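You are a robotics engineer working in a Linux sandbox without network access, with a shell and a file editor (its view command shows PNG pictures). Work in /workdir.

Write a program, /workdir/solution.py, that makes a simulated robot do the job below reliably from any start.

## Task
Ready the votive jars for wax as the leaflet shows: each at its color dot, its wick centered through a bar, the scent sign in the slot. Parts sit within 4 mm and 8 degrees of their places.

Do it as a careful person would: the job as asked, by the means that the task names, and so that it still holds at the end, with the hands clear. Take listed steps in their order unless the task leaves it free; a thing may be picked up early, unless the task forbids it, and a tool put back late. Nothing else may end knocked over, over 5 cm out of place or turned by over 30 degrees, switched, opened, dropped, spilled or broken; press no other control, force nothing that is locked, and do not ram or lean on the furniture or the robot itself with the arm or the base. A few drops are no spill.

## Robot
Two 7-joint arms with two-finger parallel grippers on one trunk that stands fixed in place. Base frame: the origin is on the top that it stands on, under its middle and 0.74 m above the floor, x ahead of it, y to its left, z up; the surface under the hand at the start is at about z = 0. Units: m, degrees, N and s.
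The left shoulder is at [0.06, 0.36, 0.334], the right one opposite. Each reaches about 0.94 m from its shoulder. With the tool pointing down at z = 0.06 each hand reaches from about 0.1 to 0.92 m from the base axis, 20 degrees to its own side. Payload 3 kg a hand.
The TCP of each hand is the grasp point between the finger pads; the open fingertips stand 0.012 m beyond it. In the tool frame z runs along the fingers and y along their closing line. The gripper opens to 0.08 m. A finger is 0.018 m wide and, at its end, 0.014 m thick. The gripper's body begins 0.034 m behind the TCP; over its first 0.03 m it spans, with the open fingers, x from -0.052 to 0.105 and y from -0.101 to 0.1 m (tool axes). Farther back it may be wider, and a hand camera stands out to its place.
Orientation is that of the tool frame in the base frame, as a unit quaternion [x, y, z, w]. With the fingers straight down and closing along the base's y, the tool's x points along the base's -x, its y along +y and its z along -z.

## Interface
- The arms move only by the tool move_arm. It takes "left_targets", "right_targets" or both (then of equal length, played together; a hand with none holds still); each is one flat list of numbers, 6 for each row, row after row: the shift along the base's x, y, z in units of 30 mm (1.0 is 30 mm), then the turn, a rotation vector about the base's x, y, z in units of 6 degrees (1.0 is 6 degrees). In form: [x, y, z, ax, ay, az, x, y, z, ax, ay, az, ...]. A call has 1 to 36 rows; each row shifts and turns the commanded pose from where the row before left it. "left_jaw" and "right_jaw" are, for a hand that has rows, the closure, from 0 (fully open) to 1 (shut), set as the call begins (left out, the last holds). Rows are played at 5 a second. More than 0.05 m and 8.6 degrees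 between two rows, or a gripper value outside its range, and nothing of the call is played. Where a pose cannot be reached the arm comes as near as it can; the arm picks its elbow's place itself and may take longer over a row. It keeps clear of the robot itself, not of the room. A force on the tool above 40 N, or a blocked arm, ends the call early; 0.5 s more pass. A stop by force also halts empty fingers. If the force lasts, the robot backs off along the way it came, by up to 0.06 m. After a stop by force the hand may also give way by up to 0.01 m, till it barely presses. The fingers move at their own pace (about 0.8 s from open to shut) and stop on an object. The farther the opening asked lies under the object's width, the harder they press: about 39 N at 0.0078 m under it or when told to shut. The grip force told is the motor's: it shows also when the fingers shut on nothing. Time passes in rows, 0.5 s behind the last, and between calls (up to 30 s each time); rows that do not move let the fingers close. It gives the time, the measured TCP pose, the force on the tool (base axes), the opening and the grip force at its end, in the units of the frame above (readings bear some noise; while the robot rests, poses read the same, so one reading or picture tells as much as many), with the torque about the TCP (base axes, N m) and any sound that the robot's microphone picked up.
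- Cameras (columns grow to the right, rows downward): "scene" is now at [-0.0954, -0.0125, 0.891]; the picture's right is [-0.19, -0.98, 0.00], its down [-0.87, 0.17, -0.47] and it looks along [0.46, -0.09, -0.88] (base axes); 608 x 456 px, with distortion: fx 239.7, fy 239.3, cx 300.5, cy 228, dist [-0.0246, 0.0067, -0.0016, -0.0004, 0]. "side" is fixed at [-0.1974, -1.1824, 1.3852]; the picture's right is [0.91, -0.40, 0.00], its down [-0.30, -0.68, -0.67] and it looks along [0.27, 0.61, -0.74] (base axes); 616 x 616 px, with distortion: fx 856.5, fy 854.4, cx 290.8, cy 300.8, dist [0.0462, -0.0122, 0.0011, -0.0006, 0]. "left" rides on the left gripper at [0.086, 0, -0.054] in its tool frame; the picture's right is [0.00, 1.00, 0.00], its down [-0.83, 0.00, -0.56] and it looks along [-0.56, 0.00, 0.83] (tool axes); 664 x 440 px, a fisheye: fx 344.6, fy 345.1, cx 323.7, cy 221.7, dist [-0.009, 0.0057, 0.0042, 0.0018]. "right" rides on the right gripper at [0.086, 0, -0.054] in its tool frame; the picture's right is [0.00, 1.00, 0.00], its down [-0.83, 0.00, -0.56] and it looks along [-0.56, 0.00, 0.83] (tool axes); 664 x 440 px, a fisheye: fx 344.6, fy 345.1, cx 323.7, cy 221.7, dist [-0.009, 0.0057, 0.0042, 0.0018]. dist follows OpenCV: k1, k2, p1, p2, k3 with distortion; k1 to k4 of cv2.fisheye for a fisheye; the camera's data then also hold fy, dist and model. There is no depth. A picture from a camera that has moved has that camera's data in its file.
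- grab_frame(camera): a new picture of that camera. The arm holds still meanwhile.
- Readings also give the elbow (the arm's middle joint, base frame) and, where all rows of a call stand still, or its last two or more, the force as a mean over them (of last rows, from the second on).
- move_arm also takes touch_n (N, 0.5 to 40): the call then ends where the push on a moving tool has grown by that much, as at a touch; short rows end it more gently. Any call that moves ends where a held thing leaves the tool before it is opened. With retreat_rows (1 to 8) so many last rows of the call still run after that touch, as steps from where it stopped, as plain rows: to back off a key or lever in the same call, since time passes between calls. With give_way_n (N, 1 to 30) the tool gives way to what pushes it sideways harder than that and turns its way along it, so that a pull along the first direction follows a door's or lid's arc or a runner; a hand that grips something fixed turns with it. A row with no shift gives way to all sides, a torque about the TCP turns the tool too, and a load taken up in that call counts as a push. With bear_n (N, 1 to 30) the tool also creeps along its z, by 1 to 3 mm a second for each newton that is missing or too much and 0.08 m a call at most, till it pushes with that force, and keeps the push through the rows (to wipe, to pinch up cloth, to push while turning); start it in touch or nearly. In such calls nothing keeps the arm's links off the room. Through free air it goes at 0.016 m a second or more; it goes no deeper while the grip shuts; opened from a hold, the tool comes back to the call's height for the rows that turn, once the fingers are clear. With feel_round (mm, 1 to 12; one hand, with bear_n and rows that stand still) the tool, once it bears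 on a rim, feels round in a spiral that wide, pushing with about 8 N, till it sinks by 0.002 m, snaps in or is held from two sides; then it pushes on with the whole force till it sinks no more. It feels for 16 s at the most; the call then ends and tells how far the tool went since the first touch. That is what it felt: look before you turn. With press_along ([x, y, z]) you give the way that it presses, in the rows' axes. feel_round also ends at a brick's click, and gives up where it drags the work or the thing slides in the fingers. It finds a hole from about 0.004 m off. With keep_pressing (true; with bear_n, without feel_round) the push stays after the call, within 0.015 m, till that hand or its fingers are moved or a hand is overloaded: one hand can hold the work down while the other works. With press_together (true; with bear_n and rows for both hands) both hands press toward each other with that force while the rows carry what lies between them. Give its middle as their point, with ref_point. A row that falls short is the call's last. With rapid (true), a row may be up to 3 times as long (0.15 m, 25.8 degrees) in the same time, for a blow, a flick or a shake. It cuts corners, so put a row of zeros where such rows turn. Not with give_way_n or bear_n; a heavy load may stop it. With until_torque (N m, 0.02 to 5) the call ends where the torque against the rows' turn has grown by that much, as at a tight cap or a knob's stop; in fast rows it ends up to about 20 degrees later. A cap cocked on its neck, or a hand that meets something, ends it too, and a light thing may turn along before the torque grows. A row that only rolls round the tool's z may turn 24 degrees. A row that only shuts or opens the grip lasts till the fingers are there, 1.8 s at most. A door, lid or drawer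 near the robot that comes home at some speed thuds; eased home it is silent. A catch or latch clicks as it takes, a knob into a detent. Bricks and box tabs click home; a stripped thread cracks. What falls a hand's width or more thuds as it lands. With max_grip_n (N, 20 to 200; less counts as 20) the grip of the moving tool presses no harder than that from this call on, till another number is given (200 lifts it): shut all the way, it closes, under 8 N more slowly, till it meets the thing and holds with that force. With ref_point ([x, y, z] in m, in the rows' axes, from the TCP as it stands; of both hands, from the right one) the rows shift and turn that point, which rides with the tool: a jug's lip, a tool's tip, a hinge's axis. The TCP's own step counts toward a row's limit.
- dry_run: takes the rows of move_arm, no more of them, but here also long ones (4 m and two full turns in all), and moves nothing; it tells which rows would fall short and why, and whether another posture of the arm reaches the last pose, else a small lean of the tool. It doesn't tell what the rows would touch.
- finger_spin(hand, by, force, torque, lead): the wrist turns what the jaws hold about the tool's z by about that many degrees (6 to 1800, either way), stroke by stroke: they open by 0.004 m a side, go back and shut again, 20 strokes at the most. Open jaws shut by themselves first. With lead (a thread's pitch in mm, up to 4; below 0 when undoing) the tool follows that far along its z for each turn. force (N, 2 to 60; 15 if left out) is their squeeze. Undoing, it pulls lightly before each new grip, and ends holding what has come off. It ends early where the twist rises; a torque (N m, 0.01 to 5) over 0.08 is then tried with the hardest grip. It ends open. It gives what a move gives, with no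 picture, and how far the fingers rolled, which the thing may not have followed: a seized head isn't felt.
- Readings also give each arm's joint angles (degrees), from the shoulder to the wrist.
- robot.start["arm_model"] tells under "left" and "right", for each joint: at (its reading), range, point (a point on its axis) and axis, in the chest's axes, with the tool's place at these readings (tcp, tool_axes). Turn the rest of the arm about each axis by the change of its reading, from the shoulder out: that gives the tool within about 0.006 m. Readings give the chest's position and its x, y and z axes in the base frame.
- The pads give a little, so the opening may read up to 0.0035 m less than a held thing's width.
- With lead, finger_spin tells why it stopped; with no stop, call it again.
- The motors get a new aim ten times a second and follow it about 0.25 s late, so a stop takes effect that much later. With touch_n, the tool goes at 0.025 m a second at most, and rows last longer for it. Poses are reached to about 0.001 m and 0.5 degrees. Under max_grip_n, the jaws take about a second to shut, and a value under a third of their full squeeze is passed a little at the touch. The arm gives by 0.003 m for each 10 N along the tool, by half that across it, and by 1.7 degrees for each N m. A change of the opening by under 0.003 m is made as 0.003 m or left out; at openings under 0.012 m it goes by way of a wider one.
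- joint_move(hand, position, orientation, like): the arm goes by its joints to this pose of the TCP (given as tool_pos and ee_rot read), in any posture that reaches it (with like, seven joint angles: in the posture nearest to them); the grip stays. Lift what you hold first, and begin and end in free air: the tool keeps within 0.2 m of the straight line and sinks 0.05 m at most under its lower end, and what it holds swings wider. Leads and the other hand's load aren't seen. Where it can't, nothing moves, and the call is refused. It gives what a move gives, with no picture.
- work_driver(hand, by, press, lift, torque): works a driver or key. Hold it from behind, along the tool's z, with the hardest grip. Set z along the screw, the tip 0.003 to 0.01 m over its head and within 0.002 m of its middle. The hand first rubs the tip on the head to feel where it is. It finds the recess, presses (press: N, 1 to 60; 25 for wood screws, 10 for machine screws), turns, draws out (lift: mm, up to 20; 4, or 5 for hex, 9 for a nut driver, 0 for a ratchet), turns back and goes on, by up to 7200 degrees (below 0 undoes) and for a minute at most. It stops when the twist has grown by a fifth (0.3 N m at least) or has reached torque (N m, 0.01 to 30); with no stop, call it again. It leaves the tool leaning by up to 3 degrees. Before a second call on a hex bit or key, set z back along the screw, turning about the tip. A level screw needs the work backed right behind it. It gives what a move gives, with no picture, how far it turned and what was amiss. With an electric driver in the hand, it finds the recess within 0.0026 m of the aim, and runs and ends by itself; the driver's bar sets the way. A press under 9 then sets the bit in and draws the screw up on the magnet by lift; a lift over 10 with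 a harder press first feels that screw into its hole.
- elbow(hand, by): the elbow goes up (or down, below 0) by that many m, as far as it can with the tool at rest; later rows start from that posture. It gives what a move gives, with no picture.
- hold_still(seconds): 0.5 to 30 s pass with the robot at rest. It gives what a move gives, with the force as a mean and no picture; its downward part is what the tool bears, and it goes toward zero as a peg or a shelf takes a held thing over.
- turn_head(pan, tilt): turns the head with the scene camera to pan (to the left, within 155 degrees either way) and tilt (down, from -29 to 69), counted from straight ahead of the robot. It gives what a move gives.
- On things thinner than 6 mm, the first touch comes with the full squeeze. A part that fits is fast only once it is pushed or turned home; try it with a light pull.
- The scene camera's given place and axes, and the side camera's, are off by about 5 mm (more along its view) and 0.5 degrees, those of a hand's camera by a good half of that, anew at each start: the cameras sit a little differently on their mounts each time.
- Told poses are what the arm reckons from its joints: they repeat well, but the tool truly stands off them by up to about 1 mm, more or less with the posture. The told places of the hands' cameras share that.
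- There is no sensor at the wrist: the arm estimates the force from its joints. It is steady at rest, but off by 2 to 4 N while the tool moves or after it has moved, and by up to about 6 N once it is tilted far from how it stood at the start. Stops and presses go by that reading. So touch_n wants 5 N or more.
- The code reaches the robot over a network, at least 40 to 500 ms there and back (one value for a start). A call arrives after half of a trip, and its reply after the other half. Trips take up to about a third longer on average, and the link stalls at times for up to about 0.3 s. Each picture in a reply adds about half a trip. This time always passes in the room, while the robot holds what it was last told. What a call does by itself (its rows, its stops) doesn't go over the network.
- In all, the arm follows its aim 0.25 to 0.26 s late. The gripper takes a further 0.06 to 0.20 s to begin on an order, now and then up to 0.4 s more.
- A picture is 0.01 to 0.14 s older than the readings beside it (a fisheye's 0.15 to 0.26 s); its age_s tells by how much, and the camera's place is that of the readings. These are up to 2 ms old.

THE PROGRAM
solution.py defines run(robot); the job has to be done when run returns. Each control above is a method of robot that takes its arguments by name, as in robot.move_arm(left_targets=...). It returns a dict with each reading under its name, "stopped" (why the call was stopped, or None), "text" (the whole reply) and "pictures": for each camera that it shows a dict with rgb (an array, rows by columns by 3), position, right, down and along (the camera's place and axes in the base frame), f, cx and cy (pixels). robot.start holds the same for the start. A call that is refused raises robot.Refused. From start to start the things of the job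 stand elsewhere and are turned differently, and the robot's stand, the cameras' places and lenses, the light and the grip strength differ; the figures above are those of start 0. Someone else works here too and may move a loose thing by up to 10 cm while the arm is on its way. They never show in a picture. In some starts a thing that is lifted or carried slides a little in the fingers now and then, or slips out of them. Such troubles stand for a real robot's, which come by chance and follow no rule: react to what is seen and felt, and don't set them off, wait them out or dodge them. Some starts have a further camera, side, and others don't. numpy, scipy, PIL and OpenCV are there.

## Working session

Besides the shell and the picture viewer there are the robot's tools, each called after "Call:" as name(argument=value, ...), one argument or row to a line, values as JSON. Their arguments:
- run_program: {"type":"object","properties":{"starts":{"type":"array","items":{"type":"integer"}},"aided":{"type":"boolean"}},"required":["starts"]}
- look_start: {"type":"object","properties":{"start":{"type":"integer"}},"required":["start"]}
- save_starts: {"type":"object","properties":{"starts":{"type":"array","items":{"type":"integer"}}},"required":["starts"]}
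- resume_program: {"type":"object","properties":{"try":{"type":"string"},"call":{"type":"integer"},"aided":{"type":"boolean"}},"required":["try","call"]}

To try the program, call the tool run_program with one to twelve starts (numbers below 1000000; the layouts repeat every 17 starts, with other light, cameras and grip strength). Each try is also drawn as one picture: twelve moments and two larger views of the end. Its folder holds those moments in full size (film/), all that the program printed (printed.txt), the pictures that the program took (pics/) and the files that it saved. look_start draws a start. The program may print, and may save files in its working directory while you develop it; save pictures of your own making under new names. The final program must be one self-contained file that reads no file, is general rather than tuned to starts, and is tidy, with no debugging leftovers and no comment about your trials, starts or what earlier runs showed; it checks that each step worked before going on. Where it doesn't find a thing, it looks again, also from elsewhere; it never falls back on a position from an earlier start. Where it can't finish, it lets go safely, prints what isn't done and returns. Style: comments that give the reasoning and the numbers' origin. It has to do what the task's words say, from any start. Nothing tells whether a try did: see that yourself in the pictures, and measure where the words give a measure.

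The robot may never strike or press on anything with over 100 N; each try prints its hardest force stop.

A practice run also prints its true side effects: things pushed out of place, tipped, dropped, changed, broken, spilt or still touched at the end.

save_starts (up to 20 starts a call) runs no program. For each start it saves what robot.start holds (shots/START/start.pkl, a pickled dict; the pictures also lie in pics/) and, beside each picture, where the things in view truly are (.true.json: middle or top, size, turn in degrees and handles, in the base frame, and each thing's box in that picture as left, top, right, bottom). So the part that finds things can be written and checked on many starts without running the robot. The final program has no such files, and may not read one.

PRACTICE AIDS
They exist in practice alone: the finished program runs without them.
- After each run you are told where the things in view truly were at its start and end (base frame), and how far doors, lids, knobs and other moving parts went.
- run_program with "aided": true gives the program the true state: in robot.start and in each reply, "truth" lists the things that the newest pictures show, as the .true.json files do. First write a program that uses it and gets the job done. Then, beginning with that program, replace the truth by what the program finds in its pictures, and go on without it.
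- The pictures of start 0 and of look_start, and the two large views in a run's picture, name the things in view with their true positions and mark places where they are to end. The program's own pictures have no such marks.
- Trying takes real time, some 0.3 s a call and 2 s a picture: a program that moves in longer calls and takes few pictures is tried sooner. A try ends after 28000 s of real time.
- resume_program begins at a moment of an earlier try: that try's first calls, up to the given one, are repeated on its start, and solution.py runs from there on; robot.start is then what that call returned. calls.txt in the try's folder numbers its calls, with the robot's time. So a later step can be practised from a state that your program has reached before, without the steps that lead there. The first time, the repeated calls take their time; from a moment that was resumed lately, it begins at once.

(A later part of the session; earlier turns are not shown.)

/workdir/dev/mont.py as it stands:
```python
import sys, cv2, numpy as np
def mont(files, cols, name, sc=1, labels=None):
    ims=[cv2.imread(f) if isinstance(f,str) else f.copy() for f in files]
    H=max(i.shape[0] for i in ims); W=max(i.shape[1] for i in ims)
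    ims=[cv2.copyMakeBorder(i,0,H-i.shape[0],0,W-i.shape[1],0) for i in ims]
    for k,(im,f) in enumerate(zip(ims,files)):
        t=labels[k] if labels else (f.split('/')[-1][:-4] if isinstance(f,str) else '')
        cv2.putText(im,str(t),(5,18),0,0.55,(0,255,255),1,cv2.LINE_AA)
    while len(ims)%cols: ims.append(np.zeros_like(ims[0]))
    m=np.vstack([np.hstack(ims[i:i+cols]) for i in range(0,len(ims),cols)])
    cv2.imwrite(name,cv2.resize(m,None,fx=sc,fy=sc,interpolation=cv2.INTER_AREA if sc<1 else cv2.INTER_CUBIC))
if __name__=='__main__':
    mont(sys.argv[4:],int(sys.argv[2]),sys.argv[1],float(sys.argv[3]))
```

```bash
cd /workdir; cat src/50_arm.py src/60_bench.py
```

```text
# ----------------------------------------------------------------------------
# Moving an arm
# ----------------------------------------------------------------------------

class Trouble(Exception):
    """A step did not work; the message tells what was seen or felt."""


class NoWay(Trouble):
    """No free way was found, and nothing has moved."""


TRAVEL_GAP = 0.016      # kept from everything in free air: pose errors and cut corners
ROW_LENGTH, ROW_TURN = 0.04, 8.0        # a row may have 0.05 m and 8.6 degrees
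SHIFT_UNIT, TURN_UNIT, MOST_ROWS = 0.03, 6.0, 36


def rows_between(poses):
    shifts = np.diff(poses[:, :3, 3], axis=0) / SHIFT_UNIT
    turns = Rotation.from_matrix(poses[1:, :3, :3] @ poses[:-1, :3, :3].transpose(0, 2, 1))
    return np.hstack([shifts, turns.as_rotvec(degrees=True) / TURN_UNIT])


def straight(start, goal, step):
    """Poses on the straight line, both ends included."""
    distance, angle = apart(start, goal)
    shares = np.linspace(0, 1, 1 + max(1, math.ceil(max(distance / step, angle / ROW_TURN))))
    spin = Rotation.from_matrix(goal[:3, :3] @ start[:3, :3].T).as_rotvec()
    poses = np.tile(start, (len(shares), 1, 1))
    poses[:, :3, :3] = Rotation.from_rotvec(np.outer(shares, spin)).as_matrix() @ start[:3, :3]
    poses[:, :3, 3] += np.outer(shares, goal[:3, 3] - start[:3, 3])
    return poses


class Arm:
    def __init__(self, bench, hand):
        self.bench, self.hand = bench, hand
        start = bench.robot.start
        told = start["arm_model"][hand]
        self.model = ArmModel(told, start["chest position"])
        self.pose = pose_of(self.model.chest + told["tcp"],
                            Rotation.from_matrix(np.array(told["tool_axes"]).T).as_matrix())
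        self.mount = inverse(self.pose) @ camera_pose(start["pictures"][hand])
        self.camera = Camera()
        self.load, self.grip = None, None   # what is held, and its pose in the tool frame
        self.at_rest = True
        self.parked_solids = []

    def reading(self, name):
        return self.bench.readings[f"{self.hand}_{name}"]

    @property
    def opening(self):
        return self.reading("opening")

    def solids(self):
        solids = self.model.links(self.reading("joint angles"))
        return solids + (placed(self.load.shape.solids, self.pose @ self.grip) if self.load else [])

    def carried(self):
        load = placed(self.load.shape.solids, self.grip) if self.load else []
        return HAND_BODY + fingers(self.opening) + load

    def judge(self, poses, carried, obstacles, enough=0.03):
        """Ease and least gap of arm, hand and load at each pose."""
        ease, gaps = self.model.room(poses, obstacles, enough)
        hand = clearance(poses, carried, obstacles + self.model.pedestal, enough)
        return ease, np.minimum(gaps, hand)

    def grade(self, poses, opening, obstacles, rise):
        """What it costs to come down by rise to each pose: infinite where it can't be done."""
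        # Fingers at most 65 degrees from straight down, closing nearly level.
        costs = np.where((poses[:, 2, 2] < -0.42) & (np.abs(poses[:, 2, 1]) < 0.3), 0, np.inf)
        for share in (0, 1, 0.5):
            index = np.flatnonzero(np.isfinite(costs))
            if not len(index):
                break
            trial = shift(z=share * rise) @ poses[index]
            ease, gaps = self.judge(trial, HAND_BODY, obstacles, 0.02)
            tips = clearance(trial, fingers(opening), obstacles, 0.004)
            cost = 1.5 * (1 - ease) ** 2 + 2.5 * (1 - gaps / 0.02) ** 2 + 0.3 * (1 - tips / 0.004)
            cost[(ease < 0.05) | (gaps < 0.003) | (tips < 0.0007)] = np.inf
            costs[index] = np.maximum(costs[index], cost)
        return costs

    # Ways are planned in (radius, azimuth, height, yaw against the azimuth, pitch, roll)
    # about the shoulder. A line in these goes round the pedestal and winds no joint up.

    def _polar(self, pose):
        x, y, z, yaw, pitch, roll = states_of(pose)[0]
        offset = (x, y) - self.model.shoulder[:2]
        return np.array([norm(offset), heading(offset), z, wrap(yaw - heading(offset)), pitch, roll])

    def _poses(self, polar):
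        radius, azimuth, z, yaw, pitch, roll = np.atleast_2d(polar).T
        x = self.model.shoulder[0] + radius * np.cos(np.radians(azimuth))
        y = self.model.shoulder[1] + radius * np.sin(np.radians(azimuth))
        return tool_poses(np.stack([x, y, z, yaw + azimuth, pitch, roll], 1))

    @staticmethod
    def _extent(a, b):
        """Upper bounds of the tool's travel and turn between polar states."""
        step = b - a
        arc = np.maximum(a[..., 0], b[..., 0]) * np.radians(step[..., 1])
        return (np.sqrt(step[..., 0] ** 2 + arc ** 2 + step[..., 2] ** 2),
                np.hypot(step[..., 1] + step[..., 3], step[..., 4]) + np.abs(step[..., 5]))

    def _leg(self, a, b, step, angle):
        travel, turning = self._extent(a, b)
        return self._poses(np.linspace(a, b, 1 + max(1, math.ceil(max(travel / step,
                                                                      turning / angle)))))

    def route(self, start, goal, carried, obstacles):
        """The shortest free chain of polar states over a few likely ones, or None."""
        ends = np.array([self._polar(start), self._polar(goal)])
        nodes = list(ends)
        for height in (0.07, 0.11, 0.15, 0.2, 0.27, 0.36, 0.46):
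            for radius, azimuth, z, yaw, pitch, roll in ends:
                if height > z - 0.02:
                    nodes += [(radius, azimuth, height, yaw, pitch, roll),
                              (np.clip(radius, 0.36, 0.5), azimuth, height, yaw, pitch / 2, 0)]
            middle = ends.mean(0)
            nodes += [(radius, middle[1], height, middle[3], middle[4], 0)
                      for radius in (0.28, 0.38, 0.5)]
        nodes = np.array(nodes, float)
        end_poses = self._poses(ends)
        end_ease, end_gaps = self.judge(end_poses, carried, obstacles)
        if end_ease[1] < 0 or end_gaps[1] < 0:
            return None

        def is_free(poses):
            # Either end may be tighter than free air; the demand grows away from it.
            away = norm(poses[:, None, :3, 3] - end_poses[:, :3, 3])
            ease, gaps = self.judge(poses, carried, obstacles, TRAVEL_GAP)
            return ((gaps >= np.minimum(TRAVEL_GAP, (end_gaps - 0.002 + away / 8).min(1)))
                    & (ease >= np.minimum(0.1, (end_ease - 0.1 + away).min(1))))

        nodes = np.vstack([ends, nodes[2:][is_free(self._poses(nodes[2:]))]])
        travel, turning = self._extent(nodes[:, None], nodes[None])
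        costs = np.hypot(travel, turning * ROW_LENGTH / ROW_TURN / 2) + 0.02
        proven = set()
        for _ in range(120):
            totals, before = dijkstra(costs, indices=0, return_predecessors=True)
            if np.isinf(totals[1]):
                break
            chain = [1]
            while chain[0]:
                chain.insert(0, before[chain[0]])
            for leg in zip(chain, chain[1:]):
                if leg not in proven and not is_free(self._leg(*nodes[list(leg)], 0.015, 6)).all():
                    costs[leg] = costs[leg[::-1]] = np.inf
                    break
                proven.add(leg)
            else:
                return nodes[chain]
        return None

    def reaches(self, poses):
        """Asks the robot whether it could follow these poses from where it stands."""
        keep = np.unique(np.linspace(0, len(poses) - 1, MOST_ROWS).round().astype(int))
        rows = rows_between(np.concatenate([[self.pose], poses[keep]]))
        reply = self.bench.robot.dry_run(**{f"{self.hand}_targets": rows.ravel().tolist()})
        return not any("fall short" in key for key in reply)

    def play(self, rows, **options):
        """Plays rows; returns why the robot stopped early, if it did."""
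        stopped = None
        for first in range(0, len(rows), MOST_ROWS):
            part = np.ravel(rows[first:first + MOST_ROWS]).tolist()
            self.at_rest = False
            self.bench.readings = self.bench.robot.move_arm(**{f"{self.hand}_targets": part},
                                                            **options)
            self.pose = pose_of(self.reading("tool_pos"),
                                Rotation.from_quat(self.reading("ee_rot")).as_matrix())
            stopped = self.bench.readings["stopped"]
            if stopped:
                break
        return stopped

    def slide(self, goal, step=0.02, **options):
        """Goes straight to a pose; returns why it stopped early, if it did."""
        return self.play(rows_between(straight(self.pose, goal, step)), **options)

    def travel(self, goal, opening=None):
        """Goes to a pose through free air, with the empty fingers going to an opening."""
        carried = self.carried() + (fingers(opening) if opening is not None else [])
        chain = self.route(self.pose, goal, carried, self.bench.obstacles(self))
        if chain is None:
            raise NoWay(f"the {self.hand} hand has no free way")
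        # Each leg repeats the pose before it: that row of rest keeps the corner sharp.
        step = ROW_LENGTH * (0.7 if self.load else 1)
        poses = np.concatenate([self._leg(a, b, step, ROW_TURN) for a, b in zip(chain, chain[1:])])
        if not self.reaches(poses[1:]):
            raise NoWay(f"the {self.hand} arm would fall short")
        options = {} if opening is None else {f"{self.hand}_jaw": 1 - opening / FULL_OPENING}
        stopped = self.play(rows_between(poses), **options)
        distance, angle = apart(self.pose, goal)
        if stopped or distance > 0.008 or angle > 3:
            raise Trouble(f"the {self.hand} hand ended {1000 * distance:.0f} mm and "
                          f"{angle:.0f} degrees off its goal ({stopped or 'no stop'})")

    def set_fingers(self, opening, **options):
        """The rows of rest cover the gripper's delay and its slow, force-limited closing."""
        options[f"{self.hand}_jaw"] = float(np.clip(1 - opening / FULL_OPENING, 0, 1))
        self.play(np.zeros((7 if opening == 0 else 3, 6)), **options)

    def look(self):
        """A picture at rest. It is up to 0.26 s old, and the arm as much behind its aim."""
        if not self.at_rest:
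            self.bench.readings = self.bench.robot.hold_still(seconds=0.5)
            self.at_rest = True
        picture = self.bench.robot.grab_frame(camera=self.hand)["pictures"][self.hand]
        # The camera's place is told more finely than the tool's.
        self.pose = camera_pose(picture) @ inverse(self.mount)
        other = self.bench.other(self)
        screens = placed(HAND_BODY[:3] + fingers(self.opening), self.pose, 0.001)
        screens += self.model.links(self.reading("joint angles"))[:7] + self.model.pedestal
        return View(picture, self.camera,
                    screens + other.solids() + other.model.pedestal + HEAD_POST)

    def pose_for_camera(self, position, yaw, pitch):
        pose = tool_poses((0, 0, 0, yaw, pitch, 0))[0]
        return shift(*position - (pose @ self.mount)[:3, 3]) @ pose

    @property
    def parking_pose(self):
        """High in front of the shoulder, so that the other arm passes below."""
        return tool_poses((*self.model.shoulder[:2] + (0.30, 0), 0.52, 0, 30, 0))[0]

    @property
    def is_parked(self):
        return apart(self.pose, self.parking_pose)[0] < 0.02

    def park(self):
        if not self.is_parked:
            self.travel(self.parking_pose)
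        self.parked_solids = self.solids()


# ----------------------------------------------------------------------------
# The bench: what is known about the things, and looking for them
# ----------------------------------------------------------------------------

class Thing:
    def __init__(self, shape, pose):
        self.shape, self.pose = shape, pose

    def solids(self, pad=0.0):
        return placed(self.shape.solids, self.pose, pad)

    @property
    def middle(self):
        return apply(self.pose, self.shape.middle)


TABLE = box((-2, 2), (-2, 2), (-1, 0))
# The wall behind the table, and the shelf on it.
BACK_WALL = [box((0.77, 2), (-2, 2), (-1, 2)), box((0.62, 2), (-2, 2), (0.76, 2))]
# Until the table has been seen: no part is over 0.1 m high, and the leaflet not over 0.27 m.
UNSEEN = [box((-2, 2), (-2, 2), (-1, 0.12)), box((0.42, 2), (-2, 2), (-1, 0.28))]


class Bench:
    def __init__(self, robot):
        self.robot, self.readings = robot, robot.start
        self.arms = [Arm(self, hand) for hand in HANDS]
        self.things, self.unseen = [], UNSEEN
        self.tray = None
        self.known_ys = [y for arm in self.arms for y in (arm.pose[1, 3], arm.model.shoulder[1])]

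    def other(self, arm):
        return self.arms[1 - self.arms.index(arm)]

    def all(self, shape):
        return [thing for thing in self.things if thing.shape is shape]

    def solids(self, but=(), pad=0.0):
        return [solid for thing in self.things if thing not in but for solid in thing.solids(pad)]

    def surroundings(self, but=()):
        """Everything but the arms. The room beside the table is unknown, so the arms keep
        within a hand's width and a bit of where things or the robot are known to stand."""
        ys = self.known_ys + [thing.middle[1] for thing in self.things if thing.shape.grips]
        sides = [box((-2, 2), (max(ys) + 0.21, 3), (-1, 2)),
                 box((-2, 2), (-3, min(ys) - 0.24), (-1, 2))]
        return ([TABLE] + BACK_WALL + sides + self.unseen + placed(HEAD_POST, np.eye(4), 0.008)
                + self.solids(but))

    def obstacles(self, arm, but=(), parked=False):
        """What an arm has to keep clear of, with the other arm as it stands or parked."""
        other = self.other(arm)
        links = other.parked_solids if parked else other.solids()
        return (self.surroundings([*but, arm.load]) + placed(links, np.eye(4), 0.012)
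                + placed(other.model.pedestal, np.eye(4), 0.005))

    def look_from(self, arm, position, yaw, pitch):
        """A view from about there, or None where the arm has no way."""
        self.other(arm).park()
        for rise in (0, 0.06):
            try:
                arm.travel(arm.pose_for_camera(position + rise * UP, yaw, pitch), 0.0)
                return arm.look()
            except NoWay:
                continue
        return None

    def look_at(self, arm, point, distance, yaw, pitch):
        """A view with the point in the open upper part of the picture. The yaw counts from
        the way that the arm reaches."""
        yaw += heading(point - arm.model.shoulder)
        camera = tool_poses((0, 0, 0, yaw, pitch, 0))[0] @ arm.mount
        return self.look_from(arm, point - distance * apply(pose_of(axes=camera[:3, :3]),
                                                            unit(np.array([0, -0.1, 1]))), yaw, pitch)

    def overview(self, arm, offset=0.0):
        """From 0.44 m a picture spans the middle of the table, or one side's near or far half."""
        side = arm.model.shoulder[1]
        places = ((0.34, 0, 34), (0.36, 1.15 * side, 12), (0.33, side, 42))
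        views = [self.look_from(arm, np.array([x, y - np.sign(side) * offset, 0.44]), 0, pitch)
                 for x, y, pitch in places]
        return [view for view in views if view]

    def clear_the_view(self):
        """Both hands go straight up, then to their parking places, the outer one first."""
        for arm in self.arms:
            arm.slide(shift(z=max(0, 0.32 - arm.pose[2, 3])) @ arm.pose)
        arms = sorted(self.arms, key=lambda arm: -abs(arm.pose[1, 3]))
        try:
            arms[0].park()
        except NoWay:
            arms.reverse()
            arms[0].park()
        arms[1].park()

    def find_tray(self, arm, views):
        for offset in (0.1, -0.1, None):
            fits = [fit for view in views for fit in search(TRAY, [view], [], tries=2)]
            if fits or offset is None:
                break
            views = self.overview(arm, offset)
        if not fits:
            raise Trouble("the tray was not found")
        self.tray = Thing(TRAY, max(fits, key=evidence).pose)
        self.things.append(self.tray)

    def calibrate(self, arm, views):
        """Finds how the camera truly sits on its hand, from views of the tray from all round."""
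        middle = apply(self.tray.pose, (0, 0, TRAY_TOP))
        inward = -np.sign(arm.model.shoulder[1])
        close = [self.look_at(arm, middle, 0.27, inward * yaw, pitch)
                 for yaw, pitch in ((-60, 30), (0, 0), (60, 30), (120, 20))]
        views = views + [view for view in close if view]
        fit = fit_outline(TRAY, self.tray.pose, views, [], np.array([.01, .01, .0003, .05, .05, 3]),
                          reaches=(10, 7, 4, 3, 2, 2), camera=arm.camera)
        if fit.sharp < 0.7:
            raise Trouble(f"the {arm.hand} camera's views of the tray do not agree")
        self.tray.pose = shift(*fit.pose[:2, 3]) @ turn("z", heading(fit.pose[:3, 0]))
        return views

    def find_leaflet(self, views):
        """It stands behind the tray and faces the robot."""
        poses = np.array([self.tray.pose @ shift(x, y) @ turn("z", yaw)
                          for x in np.arange(0.08, 0.3, 0.015) for y in np.arange(-0.24, 0.25, 0.03)
                          for yaw in range(-32, 33, 4)])
        masks = open_parts(views, self.solids())
        best = poses[np.argsort(-colour_scores(LEAFLET, poses, views, masks, 0.01))[:6]]
        slack = flat_slack(LEAFLET, best[0], 0.012, 3)
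        fit = fit_outline(LEAFLET, climb(LEAFLET, best, views, masks, slack), views,
                          self.solids(), slack)
        if is_sure(fit):
            self.things.append(Thing(LEAFLET, fit.pose))
        return is_sure(fit)

    def find_sign_in_block(self, views):
        """The sign's print faces the robot, as it is to do in the tray."""
        for block in self.all(BLOCK):
            pose = block.pose @ shift(z=SIGN_IN_BLOCK) @ turn("z", 180 * (block.pose[0, 1] < 0))
            fit = fit_outline(SIGN, pose, views, self.solids(), np.array([1e-3] * 3 + [1, 1, 1]))
            if fit.sharp > 0.4 and fit.colour > 0.1:
                return [fit]
        return []

    def add_missing(self, views, stock):
        """Looks for as many of each shape as are missing; tells whether all are known now."""
        for shape, count in stock:
            missing = count - len(self.all(shape))
            if missing > 0:
                fits = self.find_sign_in_block(views) if shape is SIGN else []
                fits = fits or search(shape, views, self.solids(), tries=missing + 3)
                self.things += [Thing(shape, fit.pose) for fit in fits[:missing]]
        return all(len(self.all(shape)) >= count for shape, count in stock)

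    def survey(self):
        self.clear_the_view()
        views, close = [], []
        for arm in self.arms[::-1]:
            own = self.overview(arm)
            if not self.tray:
                self.find_tray(arm, own)
            views += own
            if not self.all(LEAFLET) and self.find_leaflet(views):
                self.unseen = UNSEEN[:1]
            close += self.calibrate(arm, own)[len(own):]
        for leaflet in self.all(LEAFLET):
            leaflet.pose = fit_outline(LEAFLET, leaflet.pose, views + close, self.tray.solids(),
                                       flat_slack(LEAFLET, leaflet.pose, 0.01, 2)).pose
        self.add_missing(views, [(WAX_BOX, 1), (TIN, 1)])
        for offset in (0.12, -0.08):
            if self.add_missing(views, STOCK):
                break
            views = [view for arm in self.arms for view in self.overview(arm, offset)]
        self.unseen = [] if self.all(LEAFLET) else [
            box((0.1, 2), (-0.4, 0.4), (-1, 0.28)).at(self.tray.pose)]
        return views + close


STOCK = [*((jar, 1) for jar in JARS.values()), (BLOCK, 1), (SIGN, 1), (BAR, 3), (WICK, 3)]
```

```bash
cd /workdir; cat dev/spy.py dev/e6.py dev/off.py dev/s1.py dev/logm.py; ls runs runs/009_start0 runs/009_start0/* | head -80; cat runs/009_start0/printed.txt
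```

```text
import pickle, time
class Spy:
    def __init__(s, robot): s.r=robot; s.start=robot.start; s.log=[]; s.last=robot.start; s.truth=[]; s.tag=''; s.calls=0; s.Refused=robot.Refused
    def __getattr__(s, name):
        f=getattr(s.r,name)
        def g(**kw):
            r=f(**kw); s.calls+=1
            if name=='grab_frame':
                s.truth=r.get('truth') or []
                s.log.append((s.tag,kw['camera'],r['pictures'][kw['camera']],dict({k:v for k,v in s.last.items() if k not in('pictures','text')},truth=s.truth)))
            elif name!='dry_run': s.last=r
            return r
        return g
KEYS={'wick':'tabbed','bar':'wick bar','sign':'scent sign','oil tin':'tin','wax box':'soy','sign block':'block'}
def true_err(truth,shape,pose):
    key=KEYS.get(shape.name,shape.name.split()[0]); T=[t for t in truth if key in t['name']]
    if not T: return '(no truth)'
    c=apply(pose,(0.0965,0,.133) if shape is LEAFLET else (0,0,0.007) if shape is BAR else shape.middle); t=min(T,key=lambda t:norm(c-t['centre']))
    return f"err{np.round((c-t['centre'])*1000,1)}"+('' if shape.is_round else f" y{wrap(heading(pose[:3,0])-t['yaw'],90):.1f}")+f" t{angle_between(pose[:3,2],UP):.0f}/{t['tilt']}"
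def run(robot):
    spy=Spy(robot); b=Bench(spy)
    try:
        b.survey()
        T={(t['name'],tuple(t['centre'])):t for l in spy.log for t in l[3]['truth']}
        for a in b.arms: print(a.hand,np.round(a.camera.mount_error[:3,3]*1000,1),end=' ')
        print(len(spy.log),'pics')
        print('; '.join(f"{t.shape.name} {true_err(list(T.values()),t.shape,t.pose)}" for t in b.things[1:]).replace('  ',' '))
    finally:
        pickle.dump(spy.log,open('log.pkl','wb'))
# offline harness: loads the program's source and turns logs into Views
import glob, pickle, time, sys
exec(''.join(open(f).read() for f in sorted(glob.glob('/workdir/src/*.py'))))
from mont import mont
np.set_printoptions(precision=3,suppress=True,linewidth=200)
START=pickle.load(open('/workdir/shots/0/start.pkl','rb'))
MODELS={h:ArmModel(START['arm_model'][h],START['chest position']) for h in HANDS}
def tool_of(r,h): return pose_of(r[h+'_tool_pos'],Rotation.from_quat(r[h+'_ee_rot']).as_matrix())
def views_of(run,first=(2,6),white=None):
    L=pickle.load(open(f'/workdir/runs/{run}/log.pkl','rb')); cams={h:Camera() for h in HANDS}; out=[None]*len(L)
    if white is not None:
        for c in cams.values(): c.white=np.array(white,np.float32)
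    for i in list(first)+[i for i in range(len(L)) if i not in first]:
        tag,h,p,r=L[i]
        if h not in HANDS: continue
        o=HANDS[1-HANDS.index(h)]
        sc=placed(HAND_BODY[:3]+fingers(r[h+'_opening']),tool_of(r,h),0.002)+MODELS[o].links(r[o+'_joint angles'])+MODELS[h].links(r[h+'_joint angles'])[:7]+MODELS[h].pedestal+MODELS[o].pedestal+HEAD_POST
        v=View(p,cams[h],sc); v.r=r; v.hand=h; v.tag=tag; out[i]=v
    return out,cams
def draw(v,things,solids=(),img=None,sc=1):
    im=cv2.resize(v.picture['rgb'][:,:,::-1].copy(),None,fx=sc,fy=sc,interpolation=cv2.INTER_CUBIC) if img is None else img
    for shape,pose in things:
        _,e,_=silhouette(shape.outline,(inverse(pose)@v.pose)[None,:3,3]); P=apply(pose,shape.outline[e,POINT])
        hid=v.hidden(P,v.screens+list(solids)+placed(shape.solids,pose,-0.0006))
        for (x,y),h in zip(v.project(P),hid):
            x,y=int(round((x+.5)*sc-.5)),int(round((y+.5)*sc-.5))
            if 0<=x<im.shape[1] and 0<=y<im.shape[0]: cv2.circle(im,(x,y),1 if sc>1 else 0,(255,0,0) if h else (255,0,255),-1)
    return im
def classes(v):
    pal=dict(amber=(0,128,255),green=(0,255,0),blue=(255,0,0),tan=(0,255,255),pale=(255,255,255),dark=(255,0,255))
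    im=sum(v.maps[k][...,None]*np.array(c) for k,c in pal.items())
    fr=cv2.resize(v.free.astype(np.float32),None,fx=4,fy=4)[:440,:664,None]
    return np.clip(im*(0.4+0.6*fr)+30*(1-fr),0,255).astype(np.uint8)
from off import *
def truth_of(vs):
    T={}
    for v in vs:
        for t in v.r['truth']: T[(t['name'],tuple(t['centre']))]=t
    return list(T.values())
def err(T,key,shape,pose,zc):
    c=apply(pose,(0,0,zc)); t=min((t for t in T if key in t['name']),key=lambda t:norm(c-t['centre']))
    return f"{np.round((c-t['centre'])*1000,1)} y{wrap(heading(pose[:3,0])-t['yaw'],180):.0f} t{angle_between(pose[:3,2],UP):.0f}/{t['tilt']}"
ims=[]
for run in sys.argv[1:]:
    vs,cams=views_of(run); T=truth_of(vs); t0=time.time()
    tray=search(TRAY,[vs[2]],[])[0]; print(run,'tray',tray.pose[:3,3],round(heading(tray.pose[:3,0]),1),np.array(tray[1:]),round(time.time()-t0,1))
    pose=tray.pose
    for h in HANDS:
        mine=[v for v in vs if v.hand==h]
        f=fit_outline(TRAY,pose,mine,[],np.array([.01,.01,.0005,.1,.1,3]),reaches=(8,5,3,2,2),camera=cams[h]); pose=f.pose
        e=cams[h].mount_error; print('  ',h,f.pose[:3,3]*1000,np.array(f[1:]),e[:3,3]*1000,Rotation.from_matrix(e[:3,:3]).as_rotvec(degrees=True))
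    use=[vs[i] for i in (1,2,5,6)]
    things=[(TRAY,pose)]; solids=placed(TRAY.solids,pose)
    t0=time.time()
    guess=np.array([pose@shift(x,y)@turn('z',a) for x in np.arange(.09,.26,.015) for y in np.arange(-.18,.181,.03) for a in range(-24,25,4)])
    masks=[v.free&~v.covered(solids) for v in use]
    sc=colour_scores(LEAFLET,guess,use,masks,0.01)
    g=climb(LEAFLET,guess[np.argsort(-sc)[:6]],use,masks,np.array([.012,.015,0,0,0,3]))
    f=fit_outline(LEAFLET,g,use,solids,ON_TABLE); t=[t for t in T if t['name']=='leaflet'][0]
    print('   leaflet',(apply(f.pose,(.0965,0,.133))-t['centre'])*1000,round(heading(f.pose[:3,0])-90-t['yaw'],1),np.array(f[1:]),round(time.time()-t0,1))
    things.append((LEAFLET,f.pose)); solids+=placed(LEAFLET.solids,f.pose)
    for shape,n,key,zc in [(JARS[c],1,c,.031) for c in COLOURS]+[(BLOCK,1,'block',.013),(BAR,3,'bar',.007),(WICK,3,'tabbed',.045)]:
        t0=time.time(); fits=search(shape,use,solids,n)
        print('  ',shape.name,round(time.time()-t0,1),'MISSING' if len(fits)<n else '',' | '.join(err(T,key,shape,f.pose,zc)+f' s{f.sharp:.2f} c{f.colour:.2f}' for f in fits))
        for f in fits: things.append((shape,f.pose)); solids+=placed(shape.solids,f.pose)
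    ims.append(draw(vs[2],things,solids=[]))
mont(ims,2,'../v/m.png',1,sys.argv[1:])
import sys,pickle
from mont import mont
L=pickle.load(open(sys.argv[1]+'/log.pkl','rb'))
ids=[int(a) for a in sys.argv[4:]] or range(len(L))
mont([L[i][2]['rgb'][:,:,::-1].copy() for i in ids],int(sys.argv[2]),'/workdir/v/m.png',float(sys.argv[3]),[f'{i} {L[i][0]} {L[i][1]}' for i in ids])
runs/009_start0/calls.txt
runs/009_start0/film.png
runs/009_start0/log.pkl
runs/009_start0/printed.txt
runs/009_start0/solution.py

runs:
002_start10
003_start5
004_start4
005_start3
006_start13
007_start0
008_start1
008_start10
008_start11
008_start12
008_start13
008_start14
008_start5
008_start7
008_start9
009_start0
009_start14

runs/009_start0:
calls.txt
film
film.png
log.pkl
pics
printed.txt
solution.py

runs/009_start0/film:
00_0s.png
01_5s.png
02_12s.png
03_24s.png
04_31s.png
05_36s.png
06_46s.png
07_51s.png
08_57s.png
09_69s.png
10_76s.png
11_77s.png

runs/009_start0/pics:
000_left.json
000_left.png
000_right.json
000_right.png
000_scene.json
000_scene.png
000_side.json
000_side.png
012_right.json
012_right.png
017_right.json
017_right.png
021_right.json
021_right.png
026_right.json
026_right.png
031_right.json
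031_right.png
036_right.json
036_right.png
040_right.json
040_right.png
047_left.json
047_left.png
052_left.json
052_left.png
057_left.json
057_left.png
062_left.json
062_left.png
067_left.json
left [ 0.9 -3.6  2.4] right [-0.1 -1.   4.3] 14 pics
leaflet err[2.5 6.8 2. ] y-0.1 t0/0; wax box err[ 34.1 -27.4  0.3] y-0.1 t0/0; oil tin (no truth); amber jar err[0.5 0.1 0.9] t0/0; green jar err[-0.  0.3 1.3] t0/0; blue jar err[-1.1 2.2 0.6] t0/0; sign block err[ 0.4 -0.3 0.9] y0.4 t0/0; sign err[ 0.3 -0.1 0.6] y0.2 t0/0; bar err[ 0.7 -1.3 0.3] y-0.1 t0/0; bar err[1.1 0.5 1.5] y0.4 t0/0; bar err[0.5 0. 1.3] y-0.0 t0/0; wick err[ 0.1 -0.8 -0.7] t0/0; wick err[-1.4 -0.5 1.4] t95/96; wick err[283.9 200.4 -39. ] t95/0
```

View /workdir/start0/pics/000_scene.png

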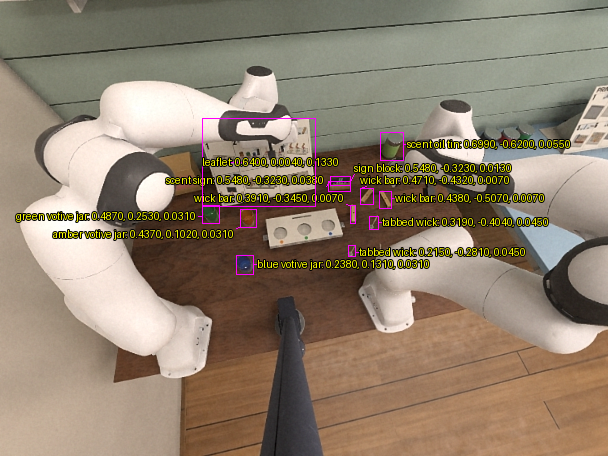

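View /workdir/start0/pics/000_side.png

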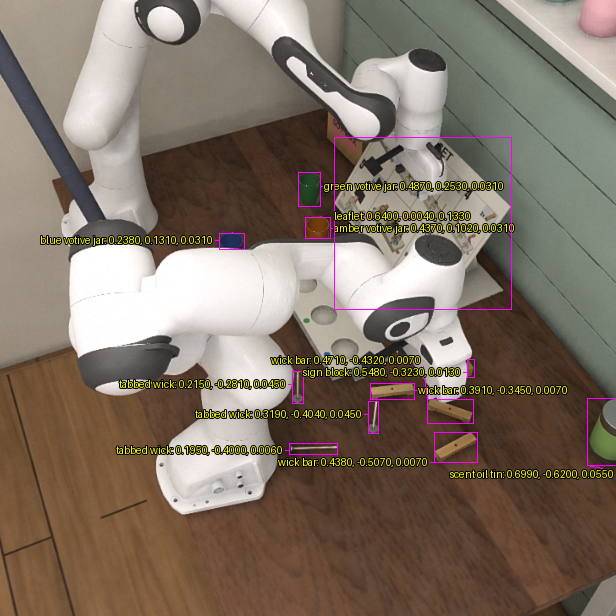

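```bash
cd /workdir; python3 dev/logm.py runs/009_start0 3 0.8 0 1 2 3 4 5 6 7 8 9 10 13; python3 - <<'E'
import json,glob
for s in range(17):
    T={}
    for f in glob.glob(f'/workdir/shots/{s}/pics/*.true.json'):
        d=json.load(open(f))
        for t in (d if isinstance(d,list) else d.get('things',[])):
            T[(t['name'],tuple(t['centre']))]=t
    print(s,'; '.join(f"{t['name'].replace('votive ','').replace('tabbed ','').replace('wick bar','bar')} {t['centre'][0]:.2f},{t['centre'][1]:.2f}"+(f" T{t['tilt']}" if t['tilt'] else '') for t in sorted(T.values(),key=lambda t:t['name']) if not any(k in t['name'] for k in ('block',))))
E
```

```text
0 amber jar 0.44,0.10; blue jar 0.24,0.13; green jar 0.49,0.25; leaflet 0.64,0.00; scent oil tin 0.70,-0.62; scent sign 0.55,-0.32; wick 0.21,-0.28; wick 0.32,-0.40; wick 0.20,-0.40 T96; bar 0.39,-0.34; bar 0.47,-0.43; bar 0.44,-0.51
1 amber jar 0.17,-0.03; blue jar 0.11,0.15; green jar 0.52,0.10; leaflet 0.65,-0.22; scent oil tin 0.70,-0.72; scent sign 0.46,-0.49; soy wax box 0.69,0.28; wick 0.18,-0.39; wick 0.38,-0.52; wick 0.22,-0.46; bar 0.48,-0.38; bar 0.32,-0.46; bar 0.56,-0.51
2 amber jar 0.19,-0.05; blue jar 0.22,0.28; green jar 0.31,0.15; leaflet 0.64,-0.03; scent oil tin 0.70,-0.62; scent sign 0.51,-0.40; soy wax box 0.69,0.38; wick 0.30,-0.40; wick 0.26,-0.28; wick 0.34,-0.51; bar 0.39,-0.34; bar 0.38,-0.41; bar 0.41,-0.53
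3 amber jar 0.20,0.23; blue jar 0.44,0.33; green jar 0.54,0.24; leaflet 0.62,-0.11; scent oil tin 0.70,-0.52; scent sign 0.46,-0.29; soy wax box 0.69,0.48; wick 0.27,-0.17; wick 0.21,-0.30; wick 0.26,-0.23; bar 0.35,-0.23; bar 0.35,-0.31; bar 0.47,-0.41
4 amber jar 0.23,0.16; blue jar 0.26,0.29; green jar 0.44,0.28; leaflet 0.59,0.00; scent oil tin 0.70,-0.52; scent sign 0.46,-0.29; wick 0.23,-0.25; wick 0.17,-0.23; wick 0.33,-0.40; bar 0.35,-0.25; bar 0.33,-0.35; bar 0.55,-0.39
5 amber jar 0.29,0.23; blue jar 0.10,0.24; green jar 0.43,0.22; leaflet 0.59,-0.09; scent oil tin 0.70,-0.52; scent sign 0.45,-0.32; wick 0.19,-0.18; wick 0.25,-0.25; wick 0.12,-0.24; bar 0.37,-0.23; bar 0.34,-0.28; bar 0.34,-0.38
6 amber jar 0.36,0.30; blue jar 0.36,0.40; green jar 0.53,0.39; leaflet 0.61,0.11; scent oil tin 0.70,-0.42; scent sign 0.46,-0.13; soy wax box 0.69,0.58; wick 0.26,-0.09; wick 0.18,-0.17; wick 0.31,-0.28; bar 0.34,-0.12; bar 0.36,-0.17; bar 0.42,-0.27
7 amber jar 0.41,0.29; blue jar 0.24,0.27; green jar 0.39,0.38; leaflet 0.62,0.21; scent oil tin 0.70,-0.42; scent sign 0.50,-0.21; wick 0.26,-0.14; wick 0.31,-0.26; wick 0.14,-0.19; bar 0.56,-0.08; bar 0.33,-0.19; bar 0.40,-0.30
8 amber jar 0.18,0.20; blue jar 0.28,0.40; green jar 0.42,0.37; leaflet 0.62,0.01; scent oil tin 0.70,-0.42; scent sign 0.45,-0.22; soy wax box 0.69,0.58; wick 0.17,-0.03; wick 0.28,-0.19; wick 0.19,-0.28; bar 0.37,-0.14; bar 0.35,-0.21; bar 0.42,-0.39
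9 amber jar 0.20,0.07; blue jar 0.06,0.19; green jar 0.35,0.21; leaflet 0.62,0.04; scent oil tin 0.70,-0.52; scent sign 0.53,-0.25; wick 0.30,-0.24; wick 0.37,-0.23; wick 0.23,-0.27; bar 0.25,-0.14; bar 0.32,-0.34; bar 0.43,-0.43
10 amber jar 0.24,0.40; blue jar 0.20,0.58; green jar 0.39,0.57; leaflet 0.57,0.26; scent sign 0.47,-0.10; soy wax box 0.69,0.68; wick 0.23,-0.01; wick 0.13,0.01; wick 0.24,-0.15; bar 0.35,0.01 T11; bar 0.33,-0.05; bar 0.44,-0.21
11 amber jar 0.26,0.14; blue jar 0.10,0.21; green jar 0.30,0.30; leaflet 0.55,-0.04; scent oil tin 0.65,-0.57; scent sign 0.44,-0.38; wick 0.24,-0.26; wick 0.31,-0.41; wick 0.24,-0.34; bar 0.17,-0.18; bar 0.33,-0.33; bar 0.26,-0.50
12 amber jar 0.28,0.53; blue jar 0.17,0.52; green jar 0.38,0.55; leaflet 0.59,0.31; scent oil tin 0.70,-0.22; scent sign 0.54,0.02; wick 0.22,0.07; wick 0.14,0.06; wick 0.16,-0.06; bar 0.33,0.07; bar 0.35,-0.03; bar 0.46,-0.06
13 amber jar 0.21,0.15; blue jar 0.32,0.38; green jar 0.44,0.22; leaflet 0.61,0.01; scent oil tin 0.70,-0.47; scent sign 0.46,-0.19; soy wax box 0.69,0.53; wick 0.12,-0.06; wick 0.24,-0.20; wick 0.27,-0.36; bar 0.39,-0.20; bar 0.41,-0.32; bar 0.45,-0.39
14 amber jar 0.25,0.19; blue jar 0.09,0.20; green jar 0.45,0.10; leaflet 0.61,0.06; scent oil tin 0.65,-0.52; scent sign 0.51,-0.25; wick 0.13,-0.14; wick 0.32,-0.35; wick 0.22,-0.36; bar 0.30,-0.20; bar 0.28,-0.29; bar 0.40,-0.34
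15 amber jar 0.28,0.23; blue jar 0.29,0.38; green jar 0.44,0.23; leaflet 0.64,-0.02; scent oil tin 0.70,-0.52; scent sign 0.51,-0.30; soy wax box 0.69,0.48; wick 0.19,-0.20; wick 0.33,-0.35; wick 0.30,-0.27; bar 0.48,-0.12; bar 0.40,-0.33; bar 0.30,-0.44
16 amber jar 0.23,0.10; blue jar 0.13,0.19; green jar 0.32,0.31; leaflet 0.59,0.08; scent oil tin 0.70,-0.57; scent sign 0.55,-0.21; wick 0.14,-0.21; wick 0.37,-0.32; wick 0.17,-0.28; bar 0.46,-0.30; bar 0.40,-0.40; bar 0.34,-0.49
```

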